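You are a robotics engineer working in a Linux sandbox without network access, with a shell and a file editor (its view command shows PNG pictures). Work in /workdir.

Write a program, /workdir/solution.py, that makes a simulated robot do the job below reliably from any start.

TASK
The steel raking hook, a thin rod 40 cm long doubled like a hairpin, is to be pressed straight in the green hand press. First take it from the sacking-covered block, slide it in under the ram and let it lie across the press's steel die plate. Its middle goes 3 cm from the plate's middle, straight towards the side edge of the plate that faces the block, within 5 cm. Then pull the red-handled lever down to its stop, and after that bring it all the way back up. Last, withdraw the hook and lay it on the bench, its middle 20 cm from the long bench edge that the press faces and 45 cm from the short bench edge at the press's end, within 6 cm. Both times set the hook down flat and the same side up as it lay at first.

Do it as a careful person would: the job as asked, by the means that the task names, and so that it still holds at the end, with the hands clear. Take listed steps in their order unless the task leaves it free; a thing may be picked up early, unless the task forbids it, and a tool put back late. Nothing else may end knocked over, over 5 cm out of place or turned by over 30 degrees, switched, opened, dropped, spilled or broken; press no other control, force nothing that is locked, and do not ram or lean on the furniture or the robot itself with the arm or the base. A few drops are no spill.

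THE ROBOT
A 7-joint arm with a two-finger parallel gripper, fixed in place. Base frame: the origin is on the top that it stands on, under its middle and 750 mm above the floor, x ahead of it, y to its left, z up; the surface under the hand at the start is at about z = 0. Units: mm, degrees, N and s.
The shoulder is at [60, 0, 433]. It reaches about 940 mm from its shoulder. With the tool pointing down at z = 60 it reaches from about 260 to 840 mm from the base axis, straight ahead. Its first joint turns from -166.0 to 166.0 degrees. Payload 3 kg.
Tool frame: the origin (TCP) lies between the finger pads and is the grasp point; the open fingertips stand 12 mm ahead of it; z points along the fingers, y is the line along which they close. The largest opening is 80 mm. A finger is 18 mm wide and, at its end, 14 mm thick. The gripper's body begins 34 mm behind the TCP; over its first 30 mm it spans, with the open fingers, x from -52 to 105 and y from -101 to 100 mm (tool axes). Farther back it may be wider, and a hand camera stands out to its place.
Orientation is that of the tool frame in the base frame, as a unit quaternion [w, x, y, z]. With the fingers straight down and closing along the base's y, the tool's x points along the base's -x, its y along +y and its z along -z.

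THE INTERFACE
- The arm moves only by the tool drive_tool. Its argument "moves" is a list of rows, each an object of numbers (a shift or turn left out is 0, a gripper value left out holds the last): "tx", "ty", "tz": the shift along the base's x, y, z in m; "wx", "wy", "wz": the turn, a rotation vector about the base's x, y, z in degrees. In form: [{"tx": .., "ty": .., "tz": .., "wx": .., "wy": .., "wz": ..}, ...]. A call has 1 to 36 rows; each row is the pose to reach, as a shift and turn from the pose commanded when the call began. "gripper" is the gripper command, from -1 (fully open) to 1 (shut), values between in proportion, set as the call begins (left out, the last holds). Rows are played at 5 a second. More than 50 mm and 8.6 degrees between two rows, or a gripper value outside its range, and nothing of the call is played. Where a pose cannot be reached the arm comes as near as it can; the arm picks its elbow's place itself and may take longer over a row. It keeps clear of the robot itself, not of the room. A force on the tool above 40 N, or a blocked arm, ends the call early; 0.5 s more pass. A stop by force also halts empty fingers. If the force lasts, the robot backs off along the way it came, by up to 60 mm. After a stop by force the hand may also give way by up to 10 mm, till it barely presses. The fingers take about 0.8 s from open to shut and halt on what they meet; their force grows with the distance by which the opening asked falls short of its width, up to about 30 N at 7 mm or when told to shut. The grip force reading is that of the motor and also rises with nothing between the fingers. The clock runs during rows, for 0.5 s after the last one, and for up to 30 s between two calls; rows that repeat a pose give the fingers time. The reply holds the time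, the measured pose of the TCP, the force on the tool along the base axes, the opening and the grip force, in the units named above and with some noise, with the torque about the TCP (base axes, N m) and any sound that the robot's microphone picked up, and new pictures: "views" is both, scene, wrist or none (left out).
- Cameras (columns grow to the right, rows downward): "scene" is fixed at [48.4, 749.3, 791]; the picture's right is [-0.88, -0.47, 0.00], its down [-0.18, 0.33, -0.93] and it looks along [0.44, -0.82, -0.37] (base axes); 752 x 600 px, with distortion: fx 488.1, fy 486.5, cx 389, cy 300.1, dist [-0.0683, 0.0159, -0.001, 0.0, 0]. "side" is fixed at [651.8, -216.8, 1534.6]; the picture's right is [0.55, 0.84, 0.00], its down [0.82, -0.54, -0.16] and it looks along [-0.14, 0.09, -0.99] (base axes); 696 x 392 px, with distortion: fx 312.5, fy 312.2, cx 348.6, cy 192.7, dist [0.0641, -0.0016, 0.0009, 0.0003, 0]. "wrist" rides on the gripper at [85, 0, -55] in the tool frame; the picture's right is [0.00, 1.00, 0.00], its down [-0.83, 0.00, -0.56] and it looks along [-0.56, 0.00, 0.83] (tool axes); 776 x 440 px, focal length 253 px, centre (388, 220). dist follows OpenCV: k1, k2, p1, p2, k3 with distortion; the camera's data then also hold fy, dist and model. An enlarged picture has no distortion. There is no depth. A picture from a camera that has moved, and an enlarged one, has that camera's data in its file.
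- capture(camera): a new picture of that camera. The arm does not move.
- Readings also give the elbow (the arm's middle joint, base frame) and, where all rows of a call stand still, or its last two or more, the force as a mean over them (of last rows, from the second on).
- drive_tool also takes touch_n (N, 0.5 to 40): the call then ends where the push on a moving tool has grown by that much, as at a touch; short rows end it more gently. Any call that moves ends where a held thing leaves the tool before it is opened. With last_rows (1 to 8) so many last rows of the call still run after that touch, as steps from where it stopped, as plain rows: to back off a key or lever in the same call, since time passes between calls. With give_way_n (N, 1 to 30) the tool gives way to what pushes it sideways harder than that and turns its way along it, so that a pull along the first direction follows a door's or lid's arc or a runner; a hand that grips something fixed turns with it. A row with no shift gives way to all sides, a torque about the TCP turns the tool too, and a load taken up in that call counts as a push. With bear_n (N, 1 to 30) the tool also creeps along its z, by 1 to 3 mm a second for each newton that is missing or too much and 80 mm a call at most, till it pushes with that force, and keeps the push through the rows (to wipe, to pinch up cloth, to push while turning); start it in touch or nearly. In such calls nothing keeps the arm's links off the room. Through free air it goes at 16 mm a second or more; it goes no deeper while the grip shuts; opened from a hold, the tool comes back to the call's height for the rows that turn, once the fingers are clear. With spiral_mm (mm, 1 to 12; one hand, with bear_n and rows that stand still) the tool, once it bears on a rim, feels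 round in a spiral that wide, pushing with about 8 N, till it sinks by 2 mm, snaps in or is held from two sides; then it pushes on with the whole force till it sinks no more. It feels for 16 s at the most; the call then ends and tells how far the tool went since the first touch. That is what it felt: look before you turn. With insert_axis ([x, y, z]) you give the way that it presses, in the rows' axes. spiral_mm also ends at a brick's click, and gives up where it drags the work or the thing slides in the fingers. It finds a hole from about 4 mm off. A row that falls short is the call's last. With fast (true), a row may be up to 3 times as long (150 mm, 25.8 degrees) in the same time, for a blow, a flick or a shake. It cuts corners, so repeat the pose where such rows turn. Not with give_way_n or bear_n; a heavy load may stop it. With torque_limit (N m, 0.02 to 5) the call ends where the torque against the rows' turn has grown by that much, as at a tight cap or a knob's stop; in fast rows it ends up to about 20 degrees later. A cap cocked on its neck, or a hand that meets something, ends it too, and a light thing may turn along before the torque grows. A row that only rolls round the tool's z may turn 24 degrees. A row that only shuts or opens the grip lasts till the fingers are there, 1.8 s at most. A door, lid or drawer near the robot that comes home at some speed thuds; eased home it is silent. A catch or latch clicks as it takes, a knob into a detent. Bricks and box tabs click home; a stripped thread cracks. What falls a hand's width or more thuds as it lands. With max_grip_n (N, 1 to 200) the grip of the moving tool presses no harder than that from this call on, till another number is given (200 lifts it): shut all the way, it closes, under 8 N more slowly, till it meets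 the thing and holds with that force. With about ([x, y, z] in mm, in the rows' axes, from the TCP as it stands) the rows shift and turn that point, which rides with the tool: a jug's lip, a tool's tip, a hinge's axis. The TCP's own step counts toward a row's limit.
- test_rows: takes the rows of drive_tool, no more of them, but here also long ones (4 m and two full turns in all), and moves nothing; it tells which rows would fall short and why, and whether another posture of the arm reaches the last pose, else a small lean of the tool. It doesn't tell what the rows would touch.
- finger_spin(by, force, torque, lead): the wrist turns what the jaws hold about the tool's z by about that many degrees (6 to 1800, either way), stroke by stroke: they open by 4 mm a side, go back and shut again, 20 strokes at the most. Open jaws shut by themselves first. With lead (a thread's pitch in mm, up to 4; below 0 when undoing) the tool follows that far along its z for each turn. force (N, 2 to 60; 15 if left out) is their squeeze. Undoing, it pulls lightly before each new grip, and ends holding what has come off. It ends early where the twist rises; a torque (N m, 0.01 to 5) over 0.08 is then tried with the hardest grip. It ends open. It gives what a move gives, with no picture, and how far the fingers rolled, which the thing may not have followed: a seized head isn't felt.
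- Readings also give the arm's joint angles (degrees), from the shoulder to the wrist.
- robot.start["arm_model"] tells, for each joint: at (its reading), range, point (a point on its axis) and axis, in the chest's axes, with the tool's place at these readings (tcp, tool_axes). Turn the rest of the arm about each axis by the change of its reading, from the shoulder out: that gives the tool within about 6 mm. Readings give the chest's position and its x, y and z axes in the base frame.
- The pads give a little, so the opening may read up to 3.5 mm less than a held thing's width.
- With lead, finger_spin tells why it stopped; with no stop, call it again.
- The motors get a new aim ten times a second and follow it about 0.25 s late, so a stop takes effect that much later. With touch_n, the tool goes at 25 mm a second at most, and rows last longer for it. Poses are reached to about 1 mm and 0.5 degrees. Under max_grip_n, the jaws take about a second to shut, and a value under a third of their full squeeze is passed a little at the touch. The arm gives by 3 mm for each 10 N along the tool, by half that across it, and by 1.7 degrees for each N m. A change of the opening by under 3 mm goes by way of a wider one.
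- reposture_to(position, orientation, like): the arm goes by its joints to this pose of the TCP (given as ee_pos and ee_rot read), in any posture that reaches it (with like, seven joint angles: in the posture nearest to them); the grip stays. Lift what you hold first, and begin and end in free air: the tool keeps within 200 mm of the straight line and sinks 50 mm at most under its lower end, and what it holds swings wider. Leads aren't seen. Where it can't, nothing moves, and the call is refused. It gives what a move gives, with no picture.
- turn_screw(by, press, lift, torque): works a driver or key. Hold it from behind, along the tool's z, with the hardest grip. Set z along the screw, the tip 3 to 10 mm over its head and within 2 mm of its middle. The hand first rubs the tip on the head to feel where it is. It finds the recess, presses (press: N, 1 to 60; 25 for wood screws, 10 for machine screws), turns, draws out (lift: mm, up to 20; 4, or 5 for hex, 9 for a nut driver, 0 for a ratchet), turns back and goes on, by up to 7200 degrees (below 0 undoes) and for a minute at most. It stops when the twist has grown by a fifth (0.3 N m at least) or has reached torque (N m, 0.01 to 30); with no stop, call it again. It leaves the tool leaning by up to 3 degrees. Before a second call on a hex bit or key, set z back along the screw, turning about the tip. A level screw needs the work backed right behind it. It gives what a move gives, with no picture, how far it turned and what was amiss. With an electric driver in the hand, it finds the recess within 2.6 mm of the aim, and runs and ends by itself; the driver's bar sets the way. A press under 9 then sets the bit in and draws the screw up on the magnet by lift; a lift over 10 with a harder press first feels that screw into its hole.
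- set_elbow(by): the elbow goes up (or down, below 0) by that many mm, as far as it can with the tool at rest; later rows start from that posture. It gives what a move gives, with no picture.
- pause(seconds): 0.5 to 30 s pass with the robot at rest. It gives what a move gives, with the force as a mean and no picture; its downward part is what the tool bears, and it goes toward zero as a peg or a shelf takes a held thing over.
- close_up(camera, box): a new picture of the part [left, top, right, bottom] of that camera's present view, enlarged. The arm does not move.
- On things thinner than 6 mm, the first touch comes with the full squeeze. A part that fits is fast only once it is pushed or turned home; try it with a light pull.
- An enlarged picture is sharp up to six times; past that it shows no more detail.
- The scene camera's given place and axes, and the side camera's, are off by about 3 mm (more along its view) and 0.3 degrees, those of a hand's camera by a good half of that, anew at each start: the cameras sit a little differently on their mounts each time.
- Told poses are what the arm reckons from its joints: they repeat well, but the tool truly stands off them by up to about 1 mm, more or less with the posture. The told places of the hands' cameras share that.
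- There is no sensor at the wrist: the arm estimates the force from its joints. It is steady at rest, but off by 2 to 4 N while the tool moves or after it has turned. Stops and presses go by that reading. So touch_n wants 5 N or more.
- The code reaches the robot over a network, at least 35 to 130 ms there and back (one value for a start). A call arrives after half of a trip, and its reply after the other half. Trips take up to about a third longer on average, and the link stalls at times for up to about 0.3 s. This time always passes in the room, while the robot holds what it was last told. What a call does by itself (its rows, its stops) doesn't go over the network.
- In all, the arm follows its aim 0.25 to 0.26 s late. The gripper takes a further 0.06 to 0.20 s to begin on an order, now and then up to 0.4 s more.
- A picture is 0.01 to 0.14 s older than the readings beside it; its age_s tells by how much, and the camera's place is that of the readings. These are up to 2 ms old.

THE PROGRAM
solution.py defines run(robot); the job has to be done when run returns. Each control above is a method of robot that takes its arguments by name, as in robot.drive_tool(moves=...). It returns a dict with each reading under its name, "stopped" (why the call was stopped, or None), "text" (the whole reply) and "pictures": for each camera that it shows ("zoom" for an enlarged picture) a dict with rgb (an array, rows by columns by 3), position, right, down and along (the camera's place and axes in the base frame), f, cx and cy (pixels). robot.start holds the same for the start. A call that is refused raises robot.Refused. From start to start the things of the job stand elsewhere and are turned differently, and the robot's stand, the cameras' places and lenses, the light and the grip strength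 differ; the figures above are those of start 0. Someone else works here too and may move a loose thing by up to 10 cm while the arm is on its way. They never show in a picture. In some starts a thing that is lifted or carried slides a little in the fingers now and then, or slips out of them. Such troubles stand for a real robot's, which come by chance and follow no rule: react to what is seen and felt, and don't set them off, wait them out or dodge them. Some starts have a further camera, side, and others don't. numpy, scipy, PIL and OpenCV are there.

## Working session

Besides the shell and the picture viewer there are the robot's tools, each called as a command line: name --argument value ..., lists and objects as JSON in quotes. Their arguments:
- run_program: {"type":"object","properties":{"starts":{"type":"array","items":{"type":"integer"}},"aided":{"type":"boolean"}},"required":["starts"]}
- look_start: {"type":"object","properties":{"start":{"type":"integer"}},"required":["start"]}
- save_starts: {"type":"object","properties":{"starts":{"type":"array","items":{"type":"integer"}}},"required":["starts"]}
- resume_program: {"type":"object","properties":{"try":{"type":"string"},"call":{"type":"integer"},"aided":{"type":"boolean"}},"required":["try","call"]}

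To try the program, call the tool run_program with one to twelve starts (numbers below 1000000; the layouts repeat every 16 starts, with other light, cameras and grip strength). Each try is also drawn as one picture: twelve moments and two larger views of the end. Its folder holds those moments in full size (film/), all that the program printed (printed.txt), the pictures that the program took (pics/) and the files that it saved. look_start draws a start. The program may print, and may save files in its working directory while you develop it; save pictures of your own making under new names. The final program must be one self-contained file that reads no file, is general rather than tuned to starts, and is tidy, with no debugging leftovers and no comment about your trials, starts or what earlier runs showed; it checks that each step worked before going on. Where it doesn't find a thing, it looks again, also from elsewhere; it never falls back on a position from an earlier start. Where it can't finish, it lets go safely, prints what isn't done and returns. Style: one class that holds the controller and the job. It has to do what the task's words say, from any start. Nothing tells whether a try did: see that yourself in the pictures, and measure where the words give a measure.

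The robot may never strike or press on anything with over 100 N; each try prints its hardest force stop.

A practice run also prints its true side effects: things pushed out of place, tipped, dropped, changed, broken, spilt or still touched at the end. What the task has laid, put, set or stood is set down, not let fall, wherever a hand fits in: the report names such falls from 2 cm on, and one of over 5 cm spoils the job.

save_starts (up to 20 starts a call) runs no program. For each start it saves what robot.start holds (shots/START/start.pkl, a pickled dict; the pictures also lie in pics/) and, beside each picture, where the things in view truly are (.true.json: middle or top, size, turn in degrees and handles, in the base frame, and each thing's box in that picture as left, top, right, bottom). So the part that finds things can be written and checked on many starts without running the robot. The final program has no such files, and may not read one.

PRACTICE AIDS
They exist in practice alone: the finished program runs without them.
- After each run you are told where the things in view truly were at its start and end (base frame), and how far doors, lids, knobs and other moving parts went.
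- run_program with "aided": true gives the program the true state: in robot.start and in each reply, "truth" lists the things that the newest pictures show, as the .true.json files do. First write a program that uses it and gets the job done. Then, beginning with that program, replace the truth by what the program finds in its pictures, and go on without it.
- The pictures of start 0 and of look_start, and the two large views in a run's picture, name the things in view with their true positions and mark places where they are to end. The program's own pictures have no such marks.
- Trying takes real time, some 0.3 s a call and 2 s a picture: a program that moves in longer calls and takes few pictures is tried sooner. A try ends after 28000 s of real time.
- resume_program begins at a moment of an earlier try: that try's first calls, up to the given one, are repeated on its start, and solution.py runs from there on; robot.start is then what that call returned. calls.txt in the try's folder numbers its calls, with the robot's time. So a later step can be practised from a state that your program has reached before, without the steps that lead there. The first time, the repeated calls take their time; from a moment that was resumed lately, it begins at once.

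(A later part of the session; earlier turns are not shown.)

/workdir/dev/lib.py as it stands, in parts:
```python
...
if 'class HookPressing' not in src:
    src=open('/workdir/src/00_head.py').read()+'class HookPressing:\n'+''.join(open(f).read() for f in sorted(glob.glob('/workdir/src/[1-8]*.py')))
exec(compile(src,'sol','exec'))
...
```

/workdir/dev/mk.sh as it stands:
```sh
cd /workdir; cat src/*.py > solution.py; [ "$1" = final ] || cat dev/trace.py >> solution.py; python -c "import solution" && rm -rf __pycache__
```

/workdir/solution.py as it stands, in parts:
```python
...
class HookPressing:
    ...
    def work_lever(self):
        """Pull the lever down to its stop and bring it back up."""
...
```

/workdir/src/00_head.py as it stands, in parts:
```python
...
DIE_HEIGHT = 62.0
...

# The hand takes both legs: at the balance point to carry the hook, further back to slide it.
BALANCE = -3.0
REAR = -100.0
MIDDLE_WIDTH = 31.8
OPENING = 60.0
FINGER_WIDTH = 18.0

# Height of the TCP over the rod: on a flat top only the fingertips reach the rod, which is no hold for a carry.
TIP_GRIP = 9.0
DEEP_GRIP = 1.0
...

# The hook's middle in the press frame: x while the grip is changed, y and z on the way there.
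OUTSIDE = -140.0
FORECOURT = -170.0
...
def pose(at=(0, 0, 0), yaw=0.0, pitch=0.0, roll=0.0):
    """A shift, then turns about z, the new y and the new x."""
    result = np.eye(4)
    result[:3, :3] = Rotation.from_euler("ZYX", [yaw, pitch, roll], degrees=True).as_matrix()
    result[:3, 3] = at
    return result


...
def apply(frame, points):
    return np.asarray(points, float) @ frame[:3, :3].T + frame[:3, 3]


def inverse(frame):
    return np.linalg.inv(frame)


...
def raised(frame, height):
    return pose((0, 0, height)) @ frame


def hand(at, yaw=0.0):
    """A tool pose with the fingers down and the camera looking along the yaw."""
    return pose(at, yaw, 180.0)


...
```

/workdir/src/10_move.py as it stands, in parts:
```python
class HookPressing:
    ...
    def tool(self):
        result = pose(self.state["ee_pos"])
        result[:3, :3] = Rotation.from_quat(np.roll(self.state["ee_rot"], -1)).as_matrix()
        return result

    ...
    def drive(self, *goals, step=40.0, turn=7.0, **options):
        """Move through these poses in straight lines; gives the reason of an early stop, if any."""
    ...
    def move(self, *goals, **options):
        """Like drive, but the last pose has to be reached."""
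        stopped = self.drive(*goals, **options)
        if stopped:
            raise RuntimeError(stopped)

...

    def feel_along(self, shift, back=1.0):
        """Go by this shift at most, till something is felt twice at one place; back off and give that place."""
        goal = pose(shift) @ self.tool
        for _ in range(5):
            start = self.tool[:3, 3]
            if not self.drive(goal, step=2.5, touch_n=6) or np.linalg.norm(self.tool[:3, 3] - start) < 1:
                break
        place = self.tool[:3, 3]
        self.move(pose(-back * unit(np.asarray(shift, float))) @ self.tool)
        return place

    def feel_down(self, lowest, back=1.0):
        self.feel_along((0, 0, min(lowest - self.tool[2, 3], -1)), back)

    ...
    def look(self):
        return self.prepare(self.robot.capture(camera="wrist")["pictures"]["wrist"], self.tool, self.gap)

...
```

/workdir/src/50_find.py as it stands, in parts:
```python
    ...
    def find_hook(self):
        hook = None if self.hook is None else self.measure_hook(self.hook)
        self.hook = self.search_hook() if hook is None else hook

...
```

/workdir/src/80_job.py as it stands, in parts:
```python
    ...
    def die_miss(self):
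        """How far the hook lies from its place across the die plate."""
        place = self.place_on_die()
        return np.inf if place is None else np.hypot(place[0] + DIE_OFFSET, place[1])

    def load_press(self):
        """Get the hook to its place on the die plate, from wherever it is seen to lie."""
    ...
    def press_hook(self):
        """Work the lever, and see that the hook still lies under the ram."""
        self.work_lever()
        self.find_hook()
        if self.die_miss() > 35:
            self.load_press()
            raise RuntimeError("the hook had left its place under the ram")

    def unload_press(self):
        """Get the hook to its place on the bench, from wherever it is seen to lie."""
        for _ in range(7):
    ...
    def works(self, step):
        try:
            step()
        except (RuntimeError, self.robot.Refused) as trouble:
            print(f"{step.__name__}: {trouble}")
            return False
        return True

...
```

View /workdir/runs/032_start33/film.png

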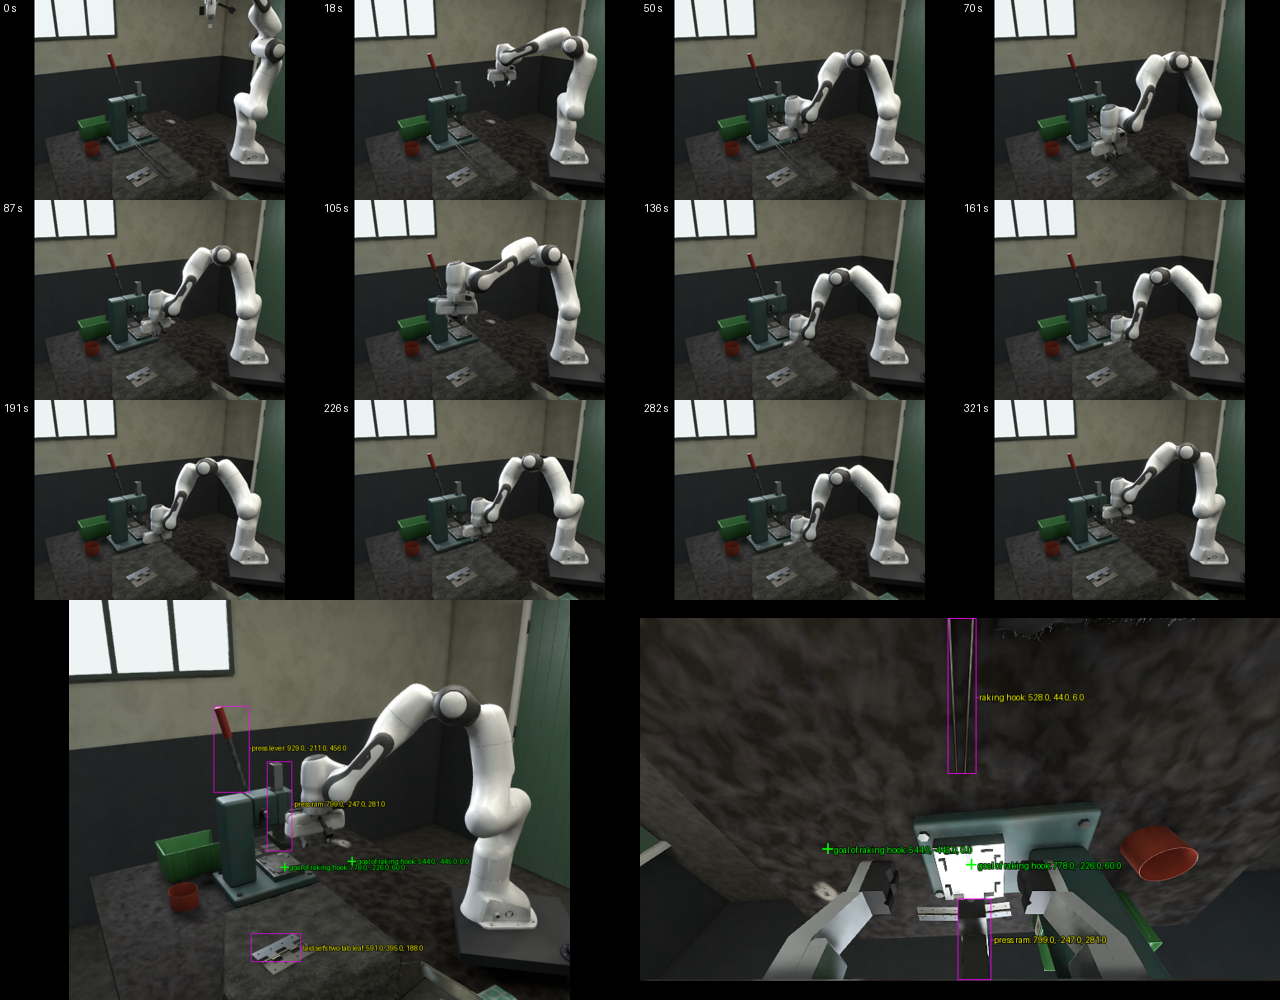

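```bash
cd /workdir; python - <<'EOF'
def sub(path, old, new):
    s=open(path).read()
    assert s.count(old)==1, (path, old, s.count(old))
    open(path,'w').write(s.replace(old,new))
sub('src/10_move.py','def feel_along(self, shift, back=1.0):','def feel_along(self, shift, back, step):')
sub('src/10_move.py','self.drive(goal, step=2.5, touch_n=6)','self.drive(goal, step=step, touch_n=6)')
sub('src/10_move.py','min(lowest - self.tool[2, 3], -1)), back)','min(lowest - self.tool[2, 3], -1)), back, step=1.4)')
sub('src/50_find.py','back=8)','back=8, step=2)')
EOF
sh dev/mk.sh; sed -n '/^class Hook/,/fitting models/p' solution.py; sed -n '/finding things/,/working the lever/p' solution.py
```

```text
class HookPressing:
    """The controller and the job. A step that goes wrong raises RuntimeError and is tried anew."""

    def __init__(self, robot):
        self.robot = robot
        self.state = robot.start
        self.press = None
        self.bench_goal = None
        self.hook = None
        self.hook_views = []
        self.block_height = DIE_HEIGHT
        self.block_corner = None
        self.middle_widths = [MIDDLE_WIDTH]
        self.held = None
        self.has_fallen = False
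        self.way_back = None

    # ------------------------------------------------------------ moving and looking

    @property
    def tool(self):
        result = pose(self.state["ee_pos"])
        result[:3, :3] = Rotation.from_quat(np.roll(self.state["ee_rot"], -1)).as_matrix()
        return result

    @property
    def gap(self):
        return self.state["finger_gap"]

    def in_press(self, frame):
        return inverse(self.press) @ frame

    def is_at(self, goal):
        shift, spin = np.linalg.norm(change(self.tool, goal), axis=1)
        return shift < 6 and spin < 3

    def drive(self, *goals, step=40.0, turn=7.0, **options):
        """Move through these poses in straight lines; gives the reason of an early stop, if any."""
        path = []
        for start, goal in zip((self.tool,) + goals, goals):
            shift, spin = np.linalg.norm(change(start, goal), axis=1)
            count = int(max(shift / step, spin / turn)) + 1
            path += [between(start, goal, (i + 1) / count) for i in range(count)]
        while path:
            part, path = path[:36], path[36:]
            rows = [dict(zip(("tx", "ty", "tz", "wx", "wy", "wz"), np.r_[shift / 1000, spin].tolist()))
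                    for shift, spin in (change(self.tool, goal) for goal in part)]
            self.state = self.robot.drive_tool(moves=rows, **options)
            if self.state["stopped"] or not self.is_at(part[-1]):
                return self.state["stopped"] or "the arm does not reach its goal"
        return None

    def move(self, *goals, **options):
        """Like drive, but the last pose has to be reached."""
        stopped = self.drive(*goals, **options)
        if stopped:
            raise RuntimeError(stopped)

    def travel(self, goal, **options):
        """Move through free air, round the base and the way round that the wrist allows, ending downward."""
        above = raised(goal, np.clip(min(self.tool[2, 3], 400) - goal[2, 3], 0, 120))
        halfway = between(self.tool, above, 0.5)
        if abs(twist(goal) - twist(self.tool)) > 120:
            halfway = hand(halfway[:3, 3], bearing(halfway[:, 3]) + (twist(goal) + twist(self.tool)) / 2)
        self.move(within_reach(halfway), above, goal, **options)

    def rise(self, height):
        """Go straight up, unless the tool is at least this high already."""
        if self.tool[2, 3] < height - 5:
            self.move(raised(self.tool, height - self.tool[2, 3]))

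    def feel_along(self, shift, back, step):
        """Go by this shift at most, till something is felt twice at one place; back off and give that place."""
        goal = pose(shift) @ self.tool
        for _ in range(5):
            start = self.tool[:3, 3]
            if not self.drive(goal, step=step, touch_n=6) or np.linalg.norm(self.tool[:3, 3] - start) < 1:
                break
        place = self.tool[:3, 3]
        self.move(pose(-back * unit(np.asarray(shift, float))) @ self.tool)
        return place

    def feel_down(self, lowest, back=1.0):
        self.feel_along((0, 0, min(lowest - self.tool[2, 3], -1)), back, step=1.4)

    def set_fingers(self, opening, force=200):
        """Open or shut the fingers to this width, and wait till they are there."""
        for _ in range(3):
            if not self.drive(*[self.tool] * (5 if opening else 8), gripper=1 - opening / 40, max_grip_n=force):
                break

    def reposture(self, goal, like):
        orientation = np.roll(Rotation.from_matrix(goal[:3, :3]).as_quat(), 1)
        self.state = self.robot.reposture_to(position=goal[:3, 3].tolist(), orientation=orientation.tolist(), like=like)
        if self.state["stopped"]:
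            raise RuntimeError(self.state["stopped"])

    def lean_elbow(self, aside):
        """Lean the elbow by this angle to the right of the arm, with the tool at the same pose."""
        joints = self.state["joint angles"]
        if abs(joints[2] - aside) > 10:
            self.reposture(self.tool, [bearing(self.tool[:, 3]) - aside, 15, aside, joints[3],
                                       -aside, joints[5], aside - twist(self.tool)])

    def look(self):
        return self.prepare(self.robot.capture(camera="wrist")["pictures"]["wrist"], self.tool, self.gap)

    def zoom(self, view, point, factor):
        """An enlarged picture of the present view around a point."""
        size = np.array(view["grey"].shape[::-1], float)
        corner = np.clip(project(view, point) - size / factor / 2, 0, size - size / factor)
        box = np.r_[corner, corner + size / factor].astype(int).tolist()
        return self.prepare(self.robot.close_up(camera="wrist", box=box)["pictures"]["zoom"], self.tool, self.gap)

    def look_from(self, goal):
        self.travel(goal)
        return self.look()

    # ------------------------------------------------------------ fitting models to pictures
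    # ------------------------------------------------------------ finding things

    @staticmethod
    def overhead(spot, height):
        """A tool pose within easy reach from which the hand camera looks down on a spot."""
        reach = np.clip(np.linalg.norm(spot[:2]) - 130, 330, 620)
        return hand((*(unit(spot[:2]) * reach), height), bearing(spot))

    def find_press(self):
        """Find the press by its colours, then measure its die plate from close by."""
        views = [self.prepare(picture) for picture in self.robot.start["pictures"].values()]
        guess, _ = self.press_guess(views)
        for swing in (0, 40, -40, 80, -80):
            views.append(self.look_from(self.overhead(apply(pose(yaw=swing), guess[:3, 3]), 740)))
            guess, score = self.press_guess(views)
            if score < 0.4:
                continue
            near = [self.look_from(guess @ hand((-270, -190, 390), 25))]
            press = self.vote_press(near, guess)
            near.append(self.look_from(press @ hand((-200, -160, 230), 35)))
            press = self.vote_press(near, press)
            close = [self.zoom(near[-1], press[:3, 3], 2.2)]
            near.append(self.look_from(press @ hand((-240, 0, 230))))
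            close.append(self.zoom(near[-1], press[:3, 3], 2.2))
            press, _ = self.fit_die(near, self.vote_press(near, press))
            press, match = self.fit_die(close, press)
            if match > 0.42:
                self.press = pose((*press[:2, 3], DIE_HEIGHT), angles(press)[0])
                return
            self.rise(600)
        raise RuntimeError("the press is nowhere to be seen")

    def find_bench_goal(self):
        """Measure the two bench edges at the press's end, and from them where the hook is to lie."""
        views = []
        for place, yaw in (((-220, -230, 400), -20), ((-40, -360, 330), -15),
                           ((-150, -400, 260), 0), ((-80, -220, 470), -30)):
            views.append(self.look_from(self.press @ hand(place, yaw)))
            if len(views) < 2:
                continue
            long_edge = self.bench_edge(views[-2:], -90, (-100, 300))
            short_edge = self.bench_edge(views[-2:], 0, (-440, -140))
            if long_edge and short_edge and abs(long_edge[0] @ short_edge[0]) < 0.05:
                spot = np.linalg.solve([long_edge[0], short_edge[0]],
                                       [long_edge[1] - FROM_LONG_EDGE, short_edge[1] - FROM_SHORT_EDGE])
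                self.bench_goal = self.press @ pose((*spot, ROD_RADIUS - DIE_HEIGHT))
                return
        raise RuntimeError("the bench's edges are not to be seen")

    def clears(self, tool, margin, boxes=PRESS):
        """Whether the hand at this pose keeps a margin from these boxes of the press frame."""
        body = [(x, y, z) for x in range(-52, 106, 26) for y in range(-100, 101, 25) for z in range(-34, -250, -20)]
        fingers = [(x, y, z) for x in (-9, 9) for y in (-45, -25, 25, 45) for z in (-15, 5)]
        points = apply(self.in_press(tool), body + fingers)[:, None]
        low, high = np.array(boxes).transpose(1, 0, 2)
        return not ((points > low - margin) & (points < high + margin)).all(2).any()

    def off_press(self, tool, margin):
        """This tool pose, drawn back and up till the hand keeps a margin from the press."""
        while not self.clears(tool, margin):
            tool = pose(self.press[:3, :3] @ (-15, 0, 5)) @ tool
        return tool

    def view_point(self, hook, aside):
        """A tool pose above a hook and by this much to its left, clear of the press and the block."""
        stand = within_reach(level(hook) @ hand((-115, aside, 200), -0.187 * aside))
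        stand = stand @ pose(yaw=twist(stand) - np.clip(twist(stand), -100, 190))
        return self.off_press(raised(stand, max(0, self.block_height + 60 - stand[2, 3])), 40)

    def measure_hook(self, guess):
        """The pose of a hook near this one, from two looks across it that agree; None if it is not there."""
        sightings = []
        for aside in (75, -75, -190, 190, 0):
            stand = self.view_point(guess, aside)
            self.rise(stand[2, 3])
            view = self.look_from(stand)
            seen, match = self.spot_hook(self.seen_from(view, guess), (0, 0), 140, (-30, 30))
            if match < 0.55:
                continue
            for other_view, other in sightings:
                hook, match = self.merge_hook([other_view, view], [guess @ other, guess @ seen])
                if match > 0.6:
                    self.hook_views = [other_view, view]
                    return hook
            sightings.insert(0, (view, seen))
        return None

    def search_hook(self):
        """Look for the hook from high up: round its last place or beside the press, then all round."""
        first = apply(self.press, (-500, 100, 0)) if self.hook is None else self.hook[:3, 3]
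        spots = [apply(pose(yaw=yaw), (reach, 0, 0)) for reach in (460, 740) for yaw in range(-75, 76, 30)]
        for spot in [first] + sorted(spots, key=lambda other: np.linalg.norm(other - first)):
            self.rise(540)
            self.travel(self.overhead(spot, 560))
            self.lean_elbow(0)
            wide = self.look()
            guess, match = self.spot_hook(wide, spot, 250, (ROD_RADIUS, 250))
            if match < 0.65:
                guess, match = self.spot_hook(self.zoom(wide, (*spot[:2], 100), 1.6), spot, 250, (ROD_RADIUS, 250))
            hook = self.measure_hook(guess) if match > 0.55 else None
            if hook is not None:
                return hook
        raise RuntimeError("the hook is nowhere to be seen")

    def find_hook(self):
        hook = None if self.hook is None else self.measure_hook(self.hook)
        self.hook = self.search_hook() if hook is None else hook

    def find_block_corner(self):
        """See the block's front edge, then feel for the side that faces the press, clear of the hook."""
        front = self.block_front()
        hook = self.in_press(self.hook)
        legs = apply(hook, [(along, 0, 0) for along in range(-40, 200, 20)])[:, 1]
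        y = next(y for y in front + np.arange(40, 1000, 20) if np.abs(legs - y).min() > 55)
        probe = self.press @ hand((-270, y, hook[2, 3] - 2))
        self.travel(raised(probe, 50), gripper=1)
        self.lean_elbow(ELBOW_ASIDE)
        self.move(probe, touch_n=10)
        face = self.feel_along(self.press[:3, :3] @ (hook[0, 3] + 270, 0, 0), back=8, step=2)
        self.move(raised(self.tool, 60))
        self.block_corner = np.array([apply(inverse(self.press), face)[0] - FINGER_WIDTH / 2, front])

    # ------------------------------------------------------------ handling the hook

    def resting(self, x, y=0.0, yaw=0.0, share=1.0):
        """The hook on the die plate with its middle at x.

        Too far out to balance there, it slopes from the plate's edge down to the bench;
        share is the part of that slope that it has.
        """
        edge = DIE[0][0]
        slope = np.degrees(np.arcsin(DIE_HEIGHT / (edge - x - LOOP[0][0]))) if x + BALANCE < edge else 0.0
        return self.press @ pose((edge, y, 0), yaw, -slope * share) @ pose((x - edge, 0, ROD_RADIUS))

    def place_on_die(self):
        """The arguments of resting that fit the hook, or None if it does not rest between the stops."""
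        hook = self.in_press(self.hook)
        along = (DIE[0][0] - hook[0, 3]) / max(hook[0, 0], 0.5)
        place = (DIE[0][0] - along, apply(hook, (along, 0, 0))[1], angles(hook)[0])
        if not (-120 < along < 150 and abs(place[1]) < 14 and abs(place[2]) < 7):
            return None
        shift, spin = np.linalg.norm(change(self.resting(*place), self.hook), axis=1)
        return place if shift < 15 and spin < 9 else None

    def check_grip(self):
        if not 17 < self.gap < 42 or self.state["grip_force"] < 5:
            raise RuntimeError("the fingers do not hold both legs of the hook")

    def shut_on(self, grip):
        """Shut the fingers, which stand at this pose of the hook's frame."""
        self.hook = self.tool @ inverse(grip)
        self.set_fingers(0)
        self.check_grip()
        self.held = inverse(grip)

    def take(self, along):
        """Come down on the hook and shut the fingers on both its legs at this place."""
        place = self.place_on_die()
        hook = self.hook if place is None else self.resting(*place)
        grip = hand((along, 0, TIP_GRIP if place is None else DEEP_GRIP))
        if not self.clears(hook @ grip, 3):
            raise RuntimeError("the press is in the way of the hand")
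        above = raised(hook @ grip, max(70, self.block_height + 70 - hook[2, 3]))
        self.travel(self.off_press(above, 100), gripper=1 - OPENING / 40)
        self.lean_elbow(ELBOW_ASIDE)
        self.move(above, raised(hook @ grip, 120), step=20)
        self.move(raised(hook @ grip, 70), touch_n=15)
        seen, match = self.fit_hook([self.look()], self.hook, (1, 5, 4, 2, 0.5, 1))
        if match < 0.6 or np.linalg.norm(seen[:3, 3] - self.hook[:3, 3]) > 14:
            raise RuntimeError("the hook has moved")
        if place is None:
            hook = level(seen) if lies_flat(seen) else seen
        self.move(raised(hook @ grip, 20), touch_n=10)
        if place is None:
            self.feel_down((hook @ grip)[2, 3] - 7, back=17 * abs(hook[2, 1]))
        else:
            self.move(hook @ grip, step=4, touch_n=10)
        self.shut_on(grip)

    def slide_to_ledge(self):
        """Slide the hook along the block's top till its middle is just inside the edge."""
        if self.block_corner is None:
            self.find_block_corner()
        self.take(BALANCE)
        if min(abs(self.gap - width) for width in self.middle_widths) > 0.7:
            self.middle_widths.append(self.gap)
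            raise RuntimeError("the hook's width shows that the fingers are off its middle")
        x, y = self.block_corner + LEDGE
        if not lies_flat(self.hook):
            along, _, z = self.in_press(self.hook)[:3, 3]
            self.carry(raised(self.hook, 10), self.press @ pose((min(along, x), y, z + 10)), step=10)
            self.feel_down(self.tool[2, 3] - 20, 0)
            self.hook = self.tool @ self.held
        ledge = self.press @ pose((x, y, self.hook[2, 3] - DIE_HEIGHT))
        self.carry(raised(self.hook, 1.3), raised(ledge, 1.3), step=12)
        self.release()

    def take_at_ledge(self):
        """Take the hook just beyond the block's edge, where the fingers get round it."""
        grip = level(self.hook) @ hand((2.5 + FINGER_WIDTH / 2 - LEDGE[0], 0, DEEP_GRIP - 2))
        self.move(raised(self.tool, 4), raised(grip, 13), step=10)
        self.move(grip, step=3, touch_n=8)
        self.shut_on(inverse(raised(self.hook, -2)) @ self.tool)

    def watch_held(self):
        """See how the hook now sits in the fingers; it tilts about the place where they pinch it."""
        pinch = pose((inverse(self.held)[0, 3], 0, 0))
        for enough in (0.75, 0.55):
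            view = self.look()
            for droop in (0, -4, 4, -8, 8, -12, 12, -16, -20, -24):
                start = self.hook @ pinch @ pose(pitch=droop) @ inverse(pinch)
                hook, match = self.fit_hook([view], start, (0.5, 3, 3, 2, 5, 2), (3.5, 2.5, 2, 2))
                if match > enough:
                    self.hook = hook @ pose((0, 0, -(inverse(start @ pinch) @ hook @ pinch)[2, 3]))
                    self.held = inverse(self.tool) @ self.hook
                    return
            self.carry(raised(self.hook, 10), step=5, touch_n=10)
        raise RuntimeError("the hook hangs askew in the fingers")

    def carry(self, *goals, step=25.0, **options):
        """Move the held hook through these poses of its own."""
        try:
            self.move(*[goal @ inverse(self.held) for goal in goals], step=step, turn=step / 5, **options)
        finally:
            self.hook = self.tool @ self.held
        self.check_grip()

    def set_down(self, goal):
        """Lower the held hook to this pose till it or the fingertips are felt to rest, and let go."""
        self.carry(raised(goal, 18), step=10)
        self.feel_down(self.tool[2, 3] - 20)
        self.hook = self.tool @ self.held
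        if self.hook[2, 3] > goal[2, 3] + 15:
            raise RuntimeError("something is in the way under the hook")
        self.release()

    def release(self):
        self.set_fingers(OPENING)
        self.held = None

    def within_grasp(self, hook, along, margin=4):
        """Whether the press and the block leave room for the hand at this place of a hook."""
        boxes = list(PRESS)
        if self.block_corner is not None and hook[2, 3] < self.block_height - 20:
            x, y = self.block_corner
            boxes.append(((x - 500, y, -DIE_HEIGHT), (x, y + 500, self.block_height - DIE_HEIGHT - ROD_RADIUS)))
        return self.clears(hook @ hand((along, 0, TIP_GRIP)), margin, boxes)

    def drag_clear(self):
        """Drag a hook whose middle the hand cannot get at into the open: backward, or to the bench's front."""
        places = [along for along in range(-160, 161, 20) if self.within_grasp(self.hook, along)]
        if not places:
            raise RuntimeError("there is no room for the hand at the hook")
        self.take(min(places, key=abs))
        ways = (-level(self.hook)[:3, 0], -self.press[:3, 1])
        goals = (pose(far * way) @ raised(self.hook, 2) for far in range(20, 1000, 20) for way in ways)
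        self.carry(next(goal for goal in goals if self.within_grasp(goal, BALANCE, 20)), step=5, touch_n=15)
        self.feel_down(5)
        self.release()

    def passing(self, y):
        """The held hook with its tips between the plate's stops and the ram, or by y in front of there."""
        goal = self.press @ pose((OUTSIDE, 0, OVER_STOPS), pitch=-6)
        while not self.clears(goal @ inverse(self.held), 10):
            goal = pose(-5 * self.press[:3, 0]) @ goal
        return pose(y * self.press[:3, 1]) @ goal

    def fetch(self):
        """Take the hook near its balance point and bring it to the front of the press."""
        x, y, z = self.in_press(self.hook)[:3, 3]
        if x < -280 and z > DIE_HEIGHT:
            self.slide_to_ledge()
            self.take_at_ledge()
        else:
            self.take(BALANCE)
        if y < 100 and z < OVER_STOPS:
            heading = angles(self.in_press(self.hook))[0]
            self.carry(self.press @ pose((min(x, OUTSIDE), y, OVER_STOPS), heading, -6), step=8)
            self.watch_held()
            self.carry(self.passing(y), self.passing(FORECOURT), step=20)
            return
        self.carry(raised(self.hook, 30), step=12)
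        self.watch_held()
        height = max(self.hook[2, 3], self.block_height + 30)
        self.carry(raised(level(self.hook), height - self.hook[2, 3]))
        over = self.press @ pose((-310, FORECOURT, height - DIE_HEIGHT))
        self.carry(between(self.hook, over, 0.5), over)
        self.watch_held()
        self.carry(self.passing(FORECOURT))

    def rest_on_die(self):
        """Bring the hook's tips in under the ram and rest it on the plate's edge, to change the grip."""
        self.watch_held()
        self.carry(self.passing(FORECOURT), self.passing(0), step=20)
        self.watch_held()
        self.set_down(self.resting(self.in_press(self.passing(0))[0, 3]))

    def slide_in(self):
        """Hold the hook near its loop, lift that end level and slide it to its place."""
        x, y, yaw = self.place_on_die()
        self.take(min(REAR, REAR - DIE_OFFSET - x))
        self.carry(self.resting(x, y / 2, yaw / 2, 0.5), raised(self.resting(x, share=0), 1), step=8)
        self.carry(raised(self.resting(-DIE_OFFSET), 0.5), step=5, touch_n=12)
        self.release()

    def slide_out(self):
        """Hold the hook near its loop, draw it out from under the ram and lower that end to the bench."""
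        self.take(min(REAR, REAR - DIE_OFFSET - self.place_on_die()[0]))
        self.carry(raised(self.resting(OUTSIDE, share=0), 1), step=5, touch_n=12)
        self.carry(self.resting(OUTSIDE, share=0.5), self.resting(OUTSIDE), step=6)
        self.release()

    def lay_on_bench(self):
        goal = self.bench_goal
        self.carry(raised(goal, self.hook[2, 3] - goal[2, 3]), raised(goal, 45))
        self.watch_held()
        self.set_down(goal)

    # ------------------------------------------------------------ working the lever
```

run_program --starts '[68,72]'

```text
start 68: the program ran to its end; ended at 295 s after 144 calls; force stops 0; side effects: none; picture: runs/033_start68/film.png
truly, at the start (base frame, mm): raking hook middle [457.0, 208.0, 188.0], turned -51.0 degrees; press die top [799.0, -247.0, 62.0], turned -45.0 degrees; press lever middle [929.0, -211.0, 456.0], turned to -0.0 degrees (shut 0.0, open 85.0); bench's press end top [516.0, -474.0, 0.0], turned -45.0 degrees
truly, at the end (base frame, mm): raking hook middle [548.0, -437.0, 3.0], turned -43.0 degrees; press die top [799.0, -247.0, 62.0], turned -45.0 degrees; press lever middle [929.0, -211.0, 456.0], turned to -0.0 degrees (shut 0.0, open 85.0); bench's press end top [516.0, -474.0, 0.0], turned -45.0 degrees; press ram middle [799.0, -247.0, 281.0], slid to 0.0 (shut 0.0, open 86.0)
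truly, parts that move: press lever turns from 0 (shut) to 85 (open) degrees: -0 at the start, -0 to 81.7 on the way, -0 at the end; press ram slides from 0 (shut) to 86 (open) mm: -0 at the start, -0 to 82.6 on the way, 0 at the end; hinge's free leaf turns from 178 (shut) to 0 (open) degrees: -0 at the start, -0 to -0 on the way, -0 at the end; hinge's free leaf turns from 178 (shut) to 0 (open) degrees: -0 at the start, -0 to -0 on the way, -0 at the end; hinge's free leaf turns from 178 (shut) to 0 (open) degrees: -0 at the start, -0 to -0 on the way, -0 at the end
hook lies across the die plate, 1 mm from its place
lever pulled by 82 degrees and brought back up
hook lies on the bench, 5 mm from its place
done

start 72: the program ran to its end; ended at 315 s after 147 calls; force stops 0; side effects: none; picture: runs/033_start72/film.png
truly, at the start (base frame, mm): raking hook middle [479.0, 167.0, 188.0], turned -44.0 degrees; press die top [799.0, -247.0, 62.0], turned -45.0 degrees; press lever middle [929.0, -211.0, 456.0], turned to -0.0 degrees (shut 0.0, open 85.0); bench's press end top [516.0, -474.0, 0.0], turned -45.0 degrees
truly, at the end (base frame, mm): raking hook middle [547.0, -437.0, 3.0], turned -43.0 degrees; press die top [799.0, -247.0, 62.0], turned -45.0 degrees; press lever middle [929.0, -211.0, 456.0], turned to -0.0 degrees (shut 0.0, open 85.0); bench's press end top [516.0, -474.0, 0.0], turned -45.0 degrees; press ram middle [799.0, -247.0, 281.0], slid to 0.0 (shut 0.0, open 86.0)
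truly, parts that move: press lever turns from 0 (shut) to 85 (open) degrees: -0 at the start, -0 to 81.8 on the way, -0 at the end; press ram slides from 0 (shut) to 86 (open) mm: -0 at the start, -0 to 82.8 on the way, 0 at the end; hinge's free leaf turns from 178 (shut) to 0 (open) degrees: -0 at the start, -0 to -0 on the way, -0 at the end
hook lies across the die plate, 1 mm from its place
lever pulled by 82 degrees and brought back up
hook lies on the bench, 2 mm from its place
done
```

```bash
cd /workdir; python - <<'EOF'
def sub(path, old, new):
    s=open(path).read()
    assert s.count(old)==1, (path, old, s.count(old))
    open(path,'w').write(s.replace(old,new))
sub('src/00_head.py','''# The hand takes both legs: at the balance point to carry the hook, further back to slide it.
BALANCE = -3.0
REAR = -100.0
MIDDLE_WIDTH = 31.8
OPENING = 60.0
FINGER_WIDTH = 18.0
''','''# The hand takes both legs: at the balance point to carry the hook, further back to slide it.
BALANCE = -3.0
REAR = -100.0
OPENING = 60.0
FINGER_WIDTH = 18.0

# The legs taper, so the fingers' gap tells where they hold them; this is the gap at the balance point.
BALANCE_GAP = 31.8
''')
sub('src/00_head.py','''# The hook's middle in the press frame''','''# The x, in the press frame, of the free lane between the block and the press.
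LANE = -270.0

# The hook's middle in the press frame''')
sub('src/10_move.py','self.middle_widths = [MIDDLE_WIDTH]','self.balance_gaps = [BALANCE_GAP]')
sub('src/60_hook.py','''        if min(abs(self.gap - width) for width in self.middle_widths) > 0.7:
            self.middle_widths.append(self.gap)
            raise RuntimeError("the hook's width shows that the fingers are off its middle")
''','''        self.check_balance()
''')
sub('src/60_hook.py','''    def shut_on(self, grip):''','''    def check_balance(self):
        """Check by their gap that the fingers are at the balance point; an odd gap passes once a new look repeats it."""
        if min(abs(self.gap - gap) for gap in self.balance_gaps) > 0.7:
            self.balance_gaps.append(self.gap)
            raise RuntimeError("the fingers are off the hook's middle")

    def shut_on(self, grip):''')
sub('src/60_hook.py','''"""Check by their gap that the fingers are at the balance point; an odd gap passes once a new look repeats it."""''','''"""Check that the fingers are at the balance point; an odd gap passes if it recurs after a new look."""''')
sub('src/60_hook.py','''        self.move(grip, step=3, touch_n=8)
''','''        if self.drive(grip, step=3, touch_n=8):
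            self.block_corner = None
            raise RuntimeError("the fingers do not get past the block's edge")
''')
sub('src/60_hook.py','if x < -280 and z > DIE_HEIGHT:','if x < LANE and z > DIE_HEIGHT:')
sub('src/60_hook.py','pose((-310, FORECOURT,','pose((LANE - 40, FORECOURT,')
sub('src/60_hook.py','self.feel_down(self.tool[2, 3] - 20, 0)','self.feel_down(self.tool[2, 3] - 20, back=0)')
sub('src/50_find.py','''hand((-270, y, hook[2, 3] - 2))''','''hand((LANE, y, hook[2, 3] - 4))''')
sub('src/50_find.py','''        face = self.feel_along(self.press[:3, :3] @ (hook[0, 3] + 270, 0, 0), back=8, step=2)
        self.move(raised(self.tool, 60))
        self.block_corner = np.array([apply(inverse(self.press), face)[0] - FINGER_WIDTH / 2, front])
''','''        felt = self.feel_along(self.press[:3, 0] * (hook[0, 3] - LANE), back=8, step=2)
        side = apply(inverse(self.press), felt)[0] - FINGER_WIDTH / 2
        self.move(raised(self.tool, 60))
        if side < hook[0, 3] - 7:
            raise RuntimeError("the block's side is not to be felt")
        self.block_corner = np.array([side, front])
''')
sub('src/80_job.py','''        self.work_lever()
        self.find_hook()
        if self.die_miss() > 35:
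            self.load_press()
            raise''','''        if self.die_miss() > 35:
            self.load_press()
        self.work_lever()
        self.find_hook()
        if self.die_miss() > 35:
            raise''')
sub('src/80_job.py','except (RuntimeError, self.robot.Refused)','except (RuntimeError, ValueError, self.robot.Refused)')
EOF
sh dev/mk.sh final; awk 'length>120' solution.py; python -m pyflakes solution.py 2>/dev/null; python - <<'EOF'
import re
s=open('/workdir/solution.py').read()
for n in re.findall(r'def (\w+)',s)+re.findall(r'^([A-Z_]+) =',s,re.M):
    if len(re.findall(r'\b'+n+r'\b',s))<2: print('unused',n)
EOF
sh dev/mk.sh
```

```text
unused __init__
```

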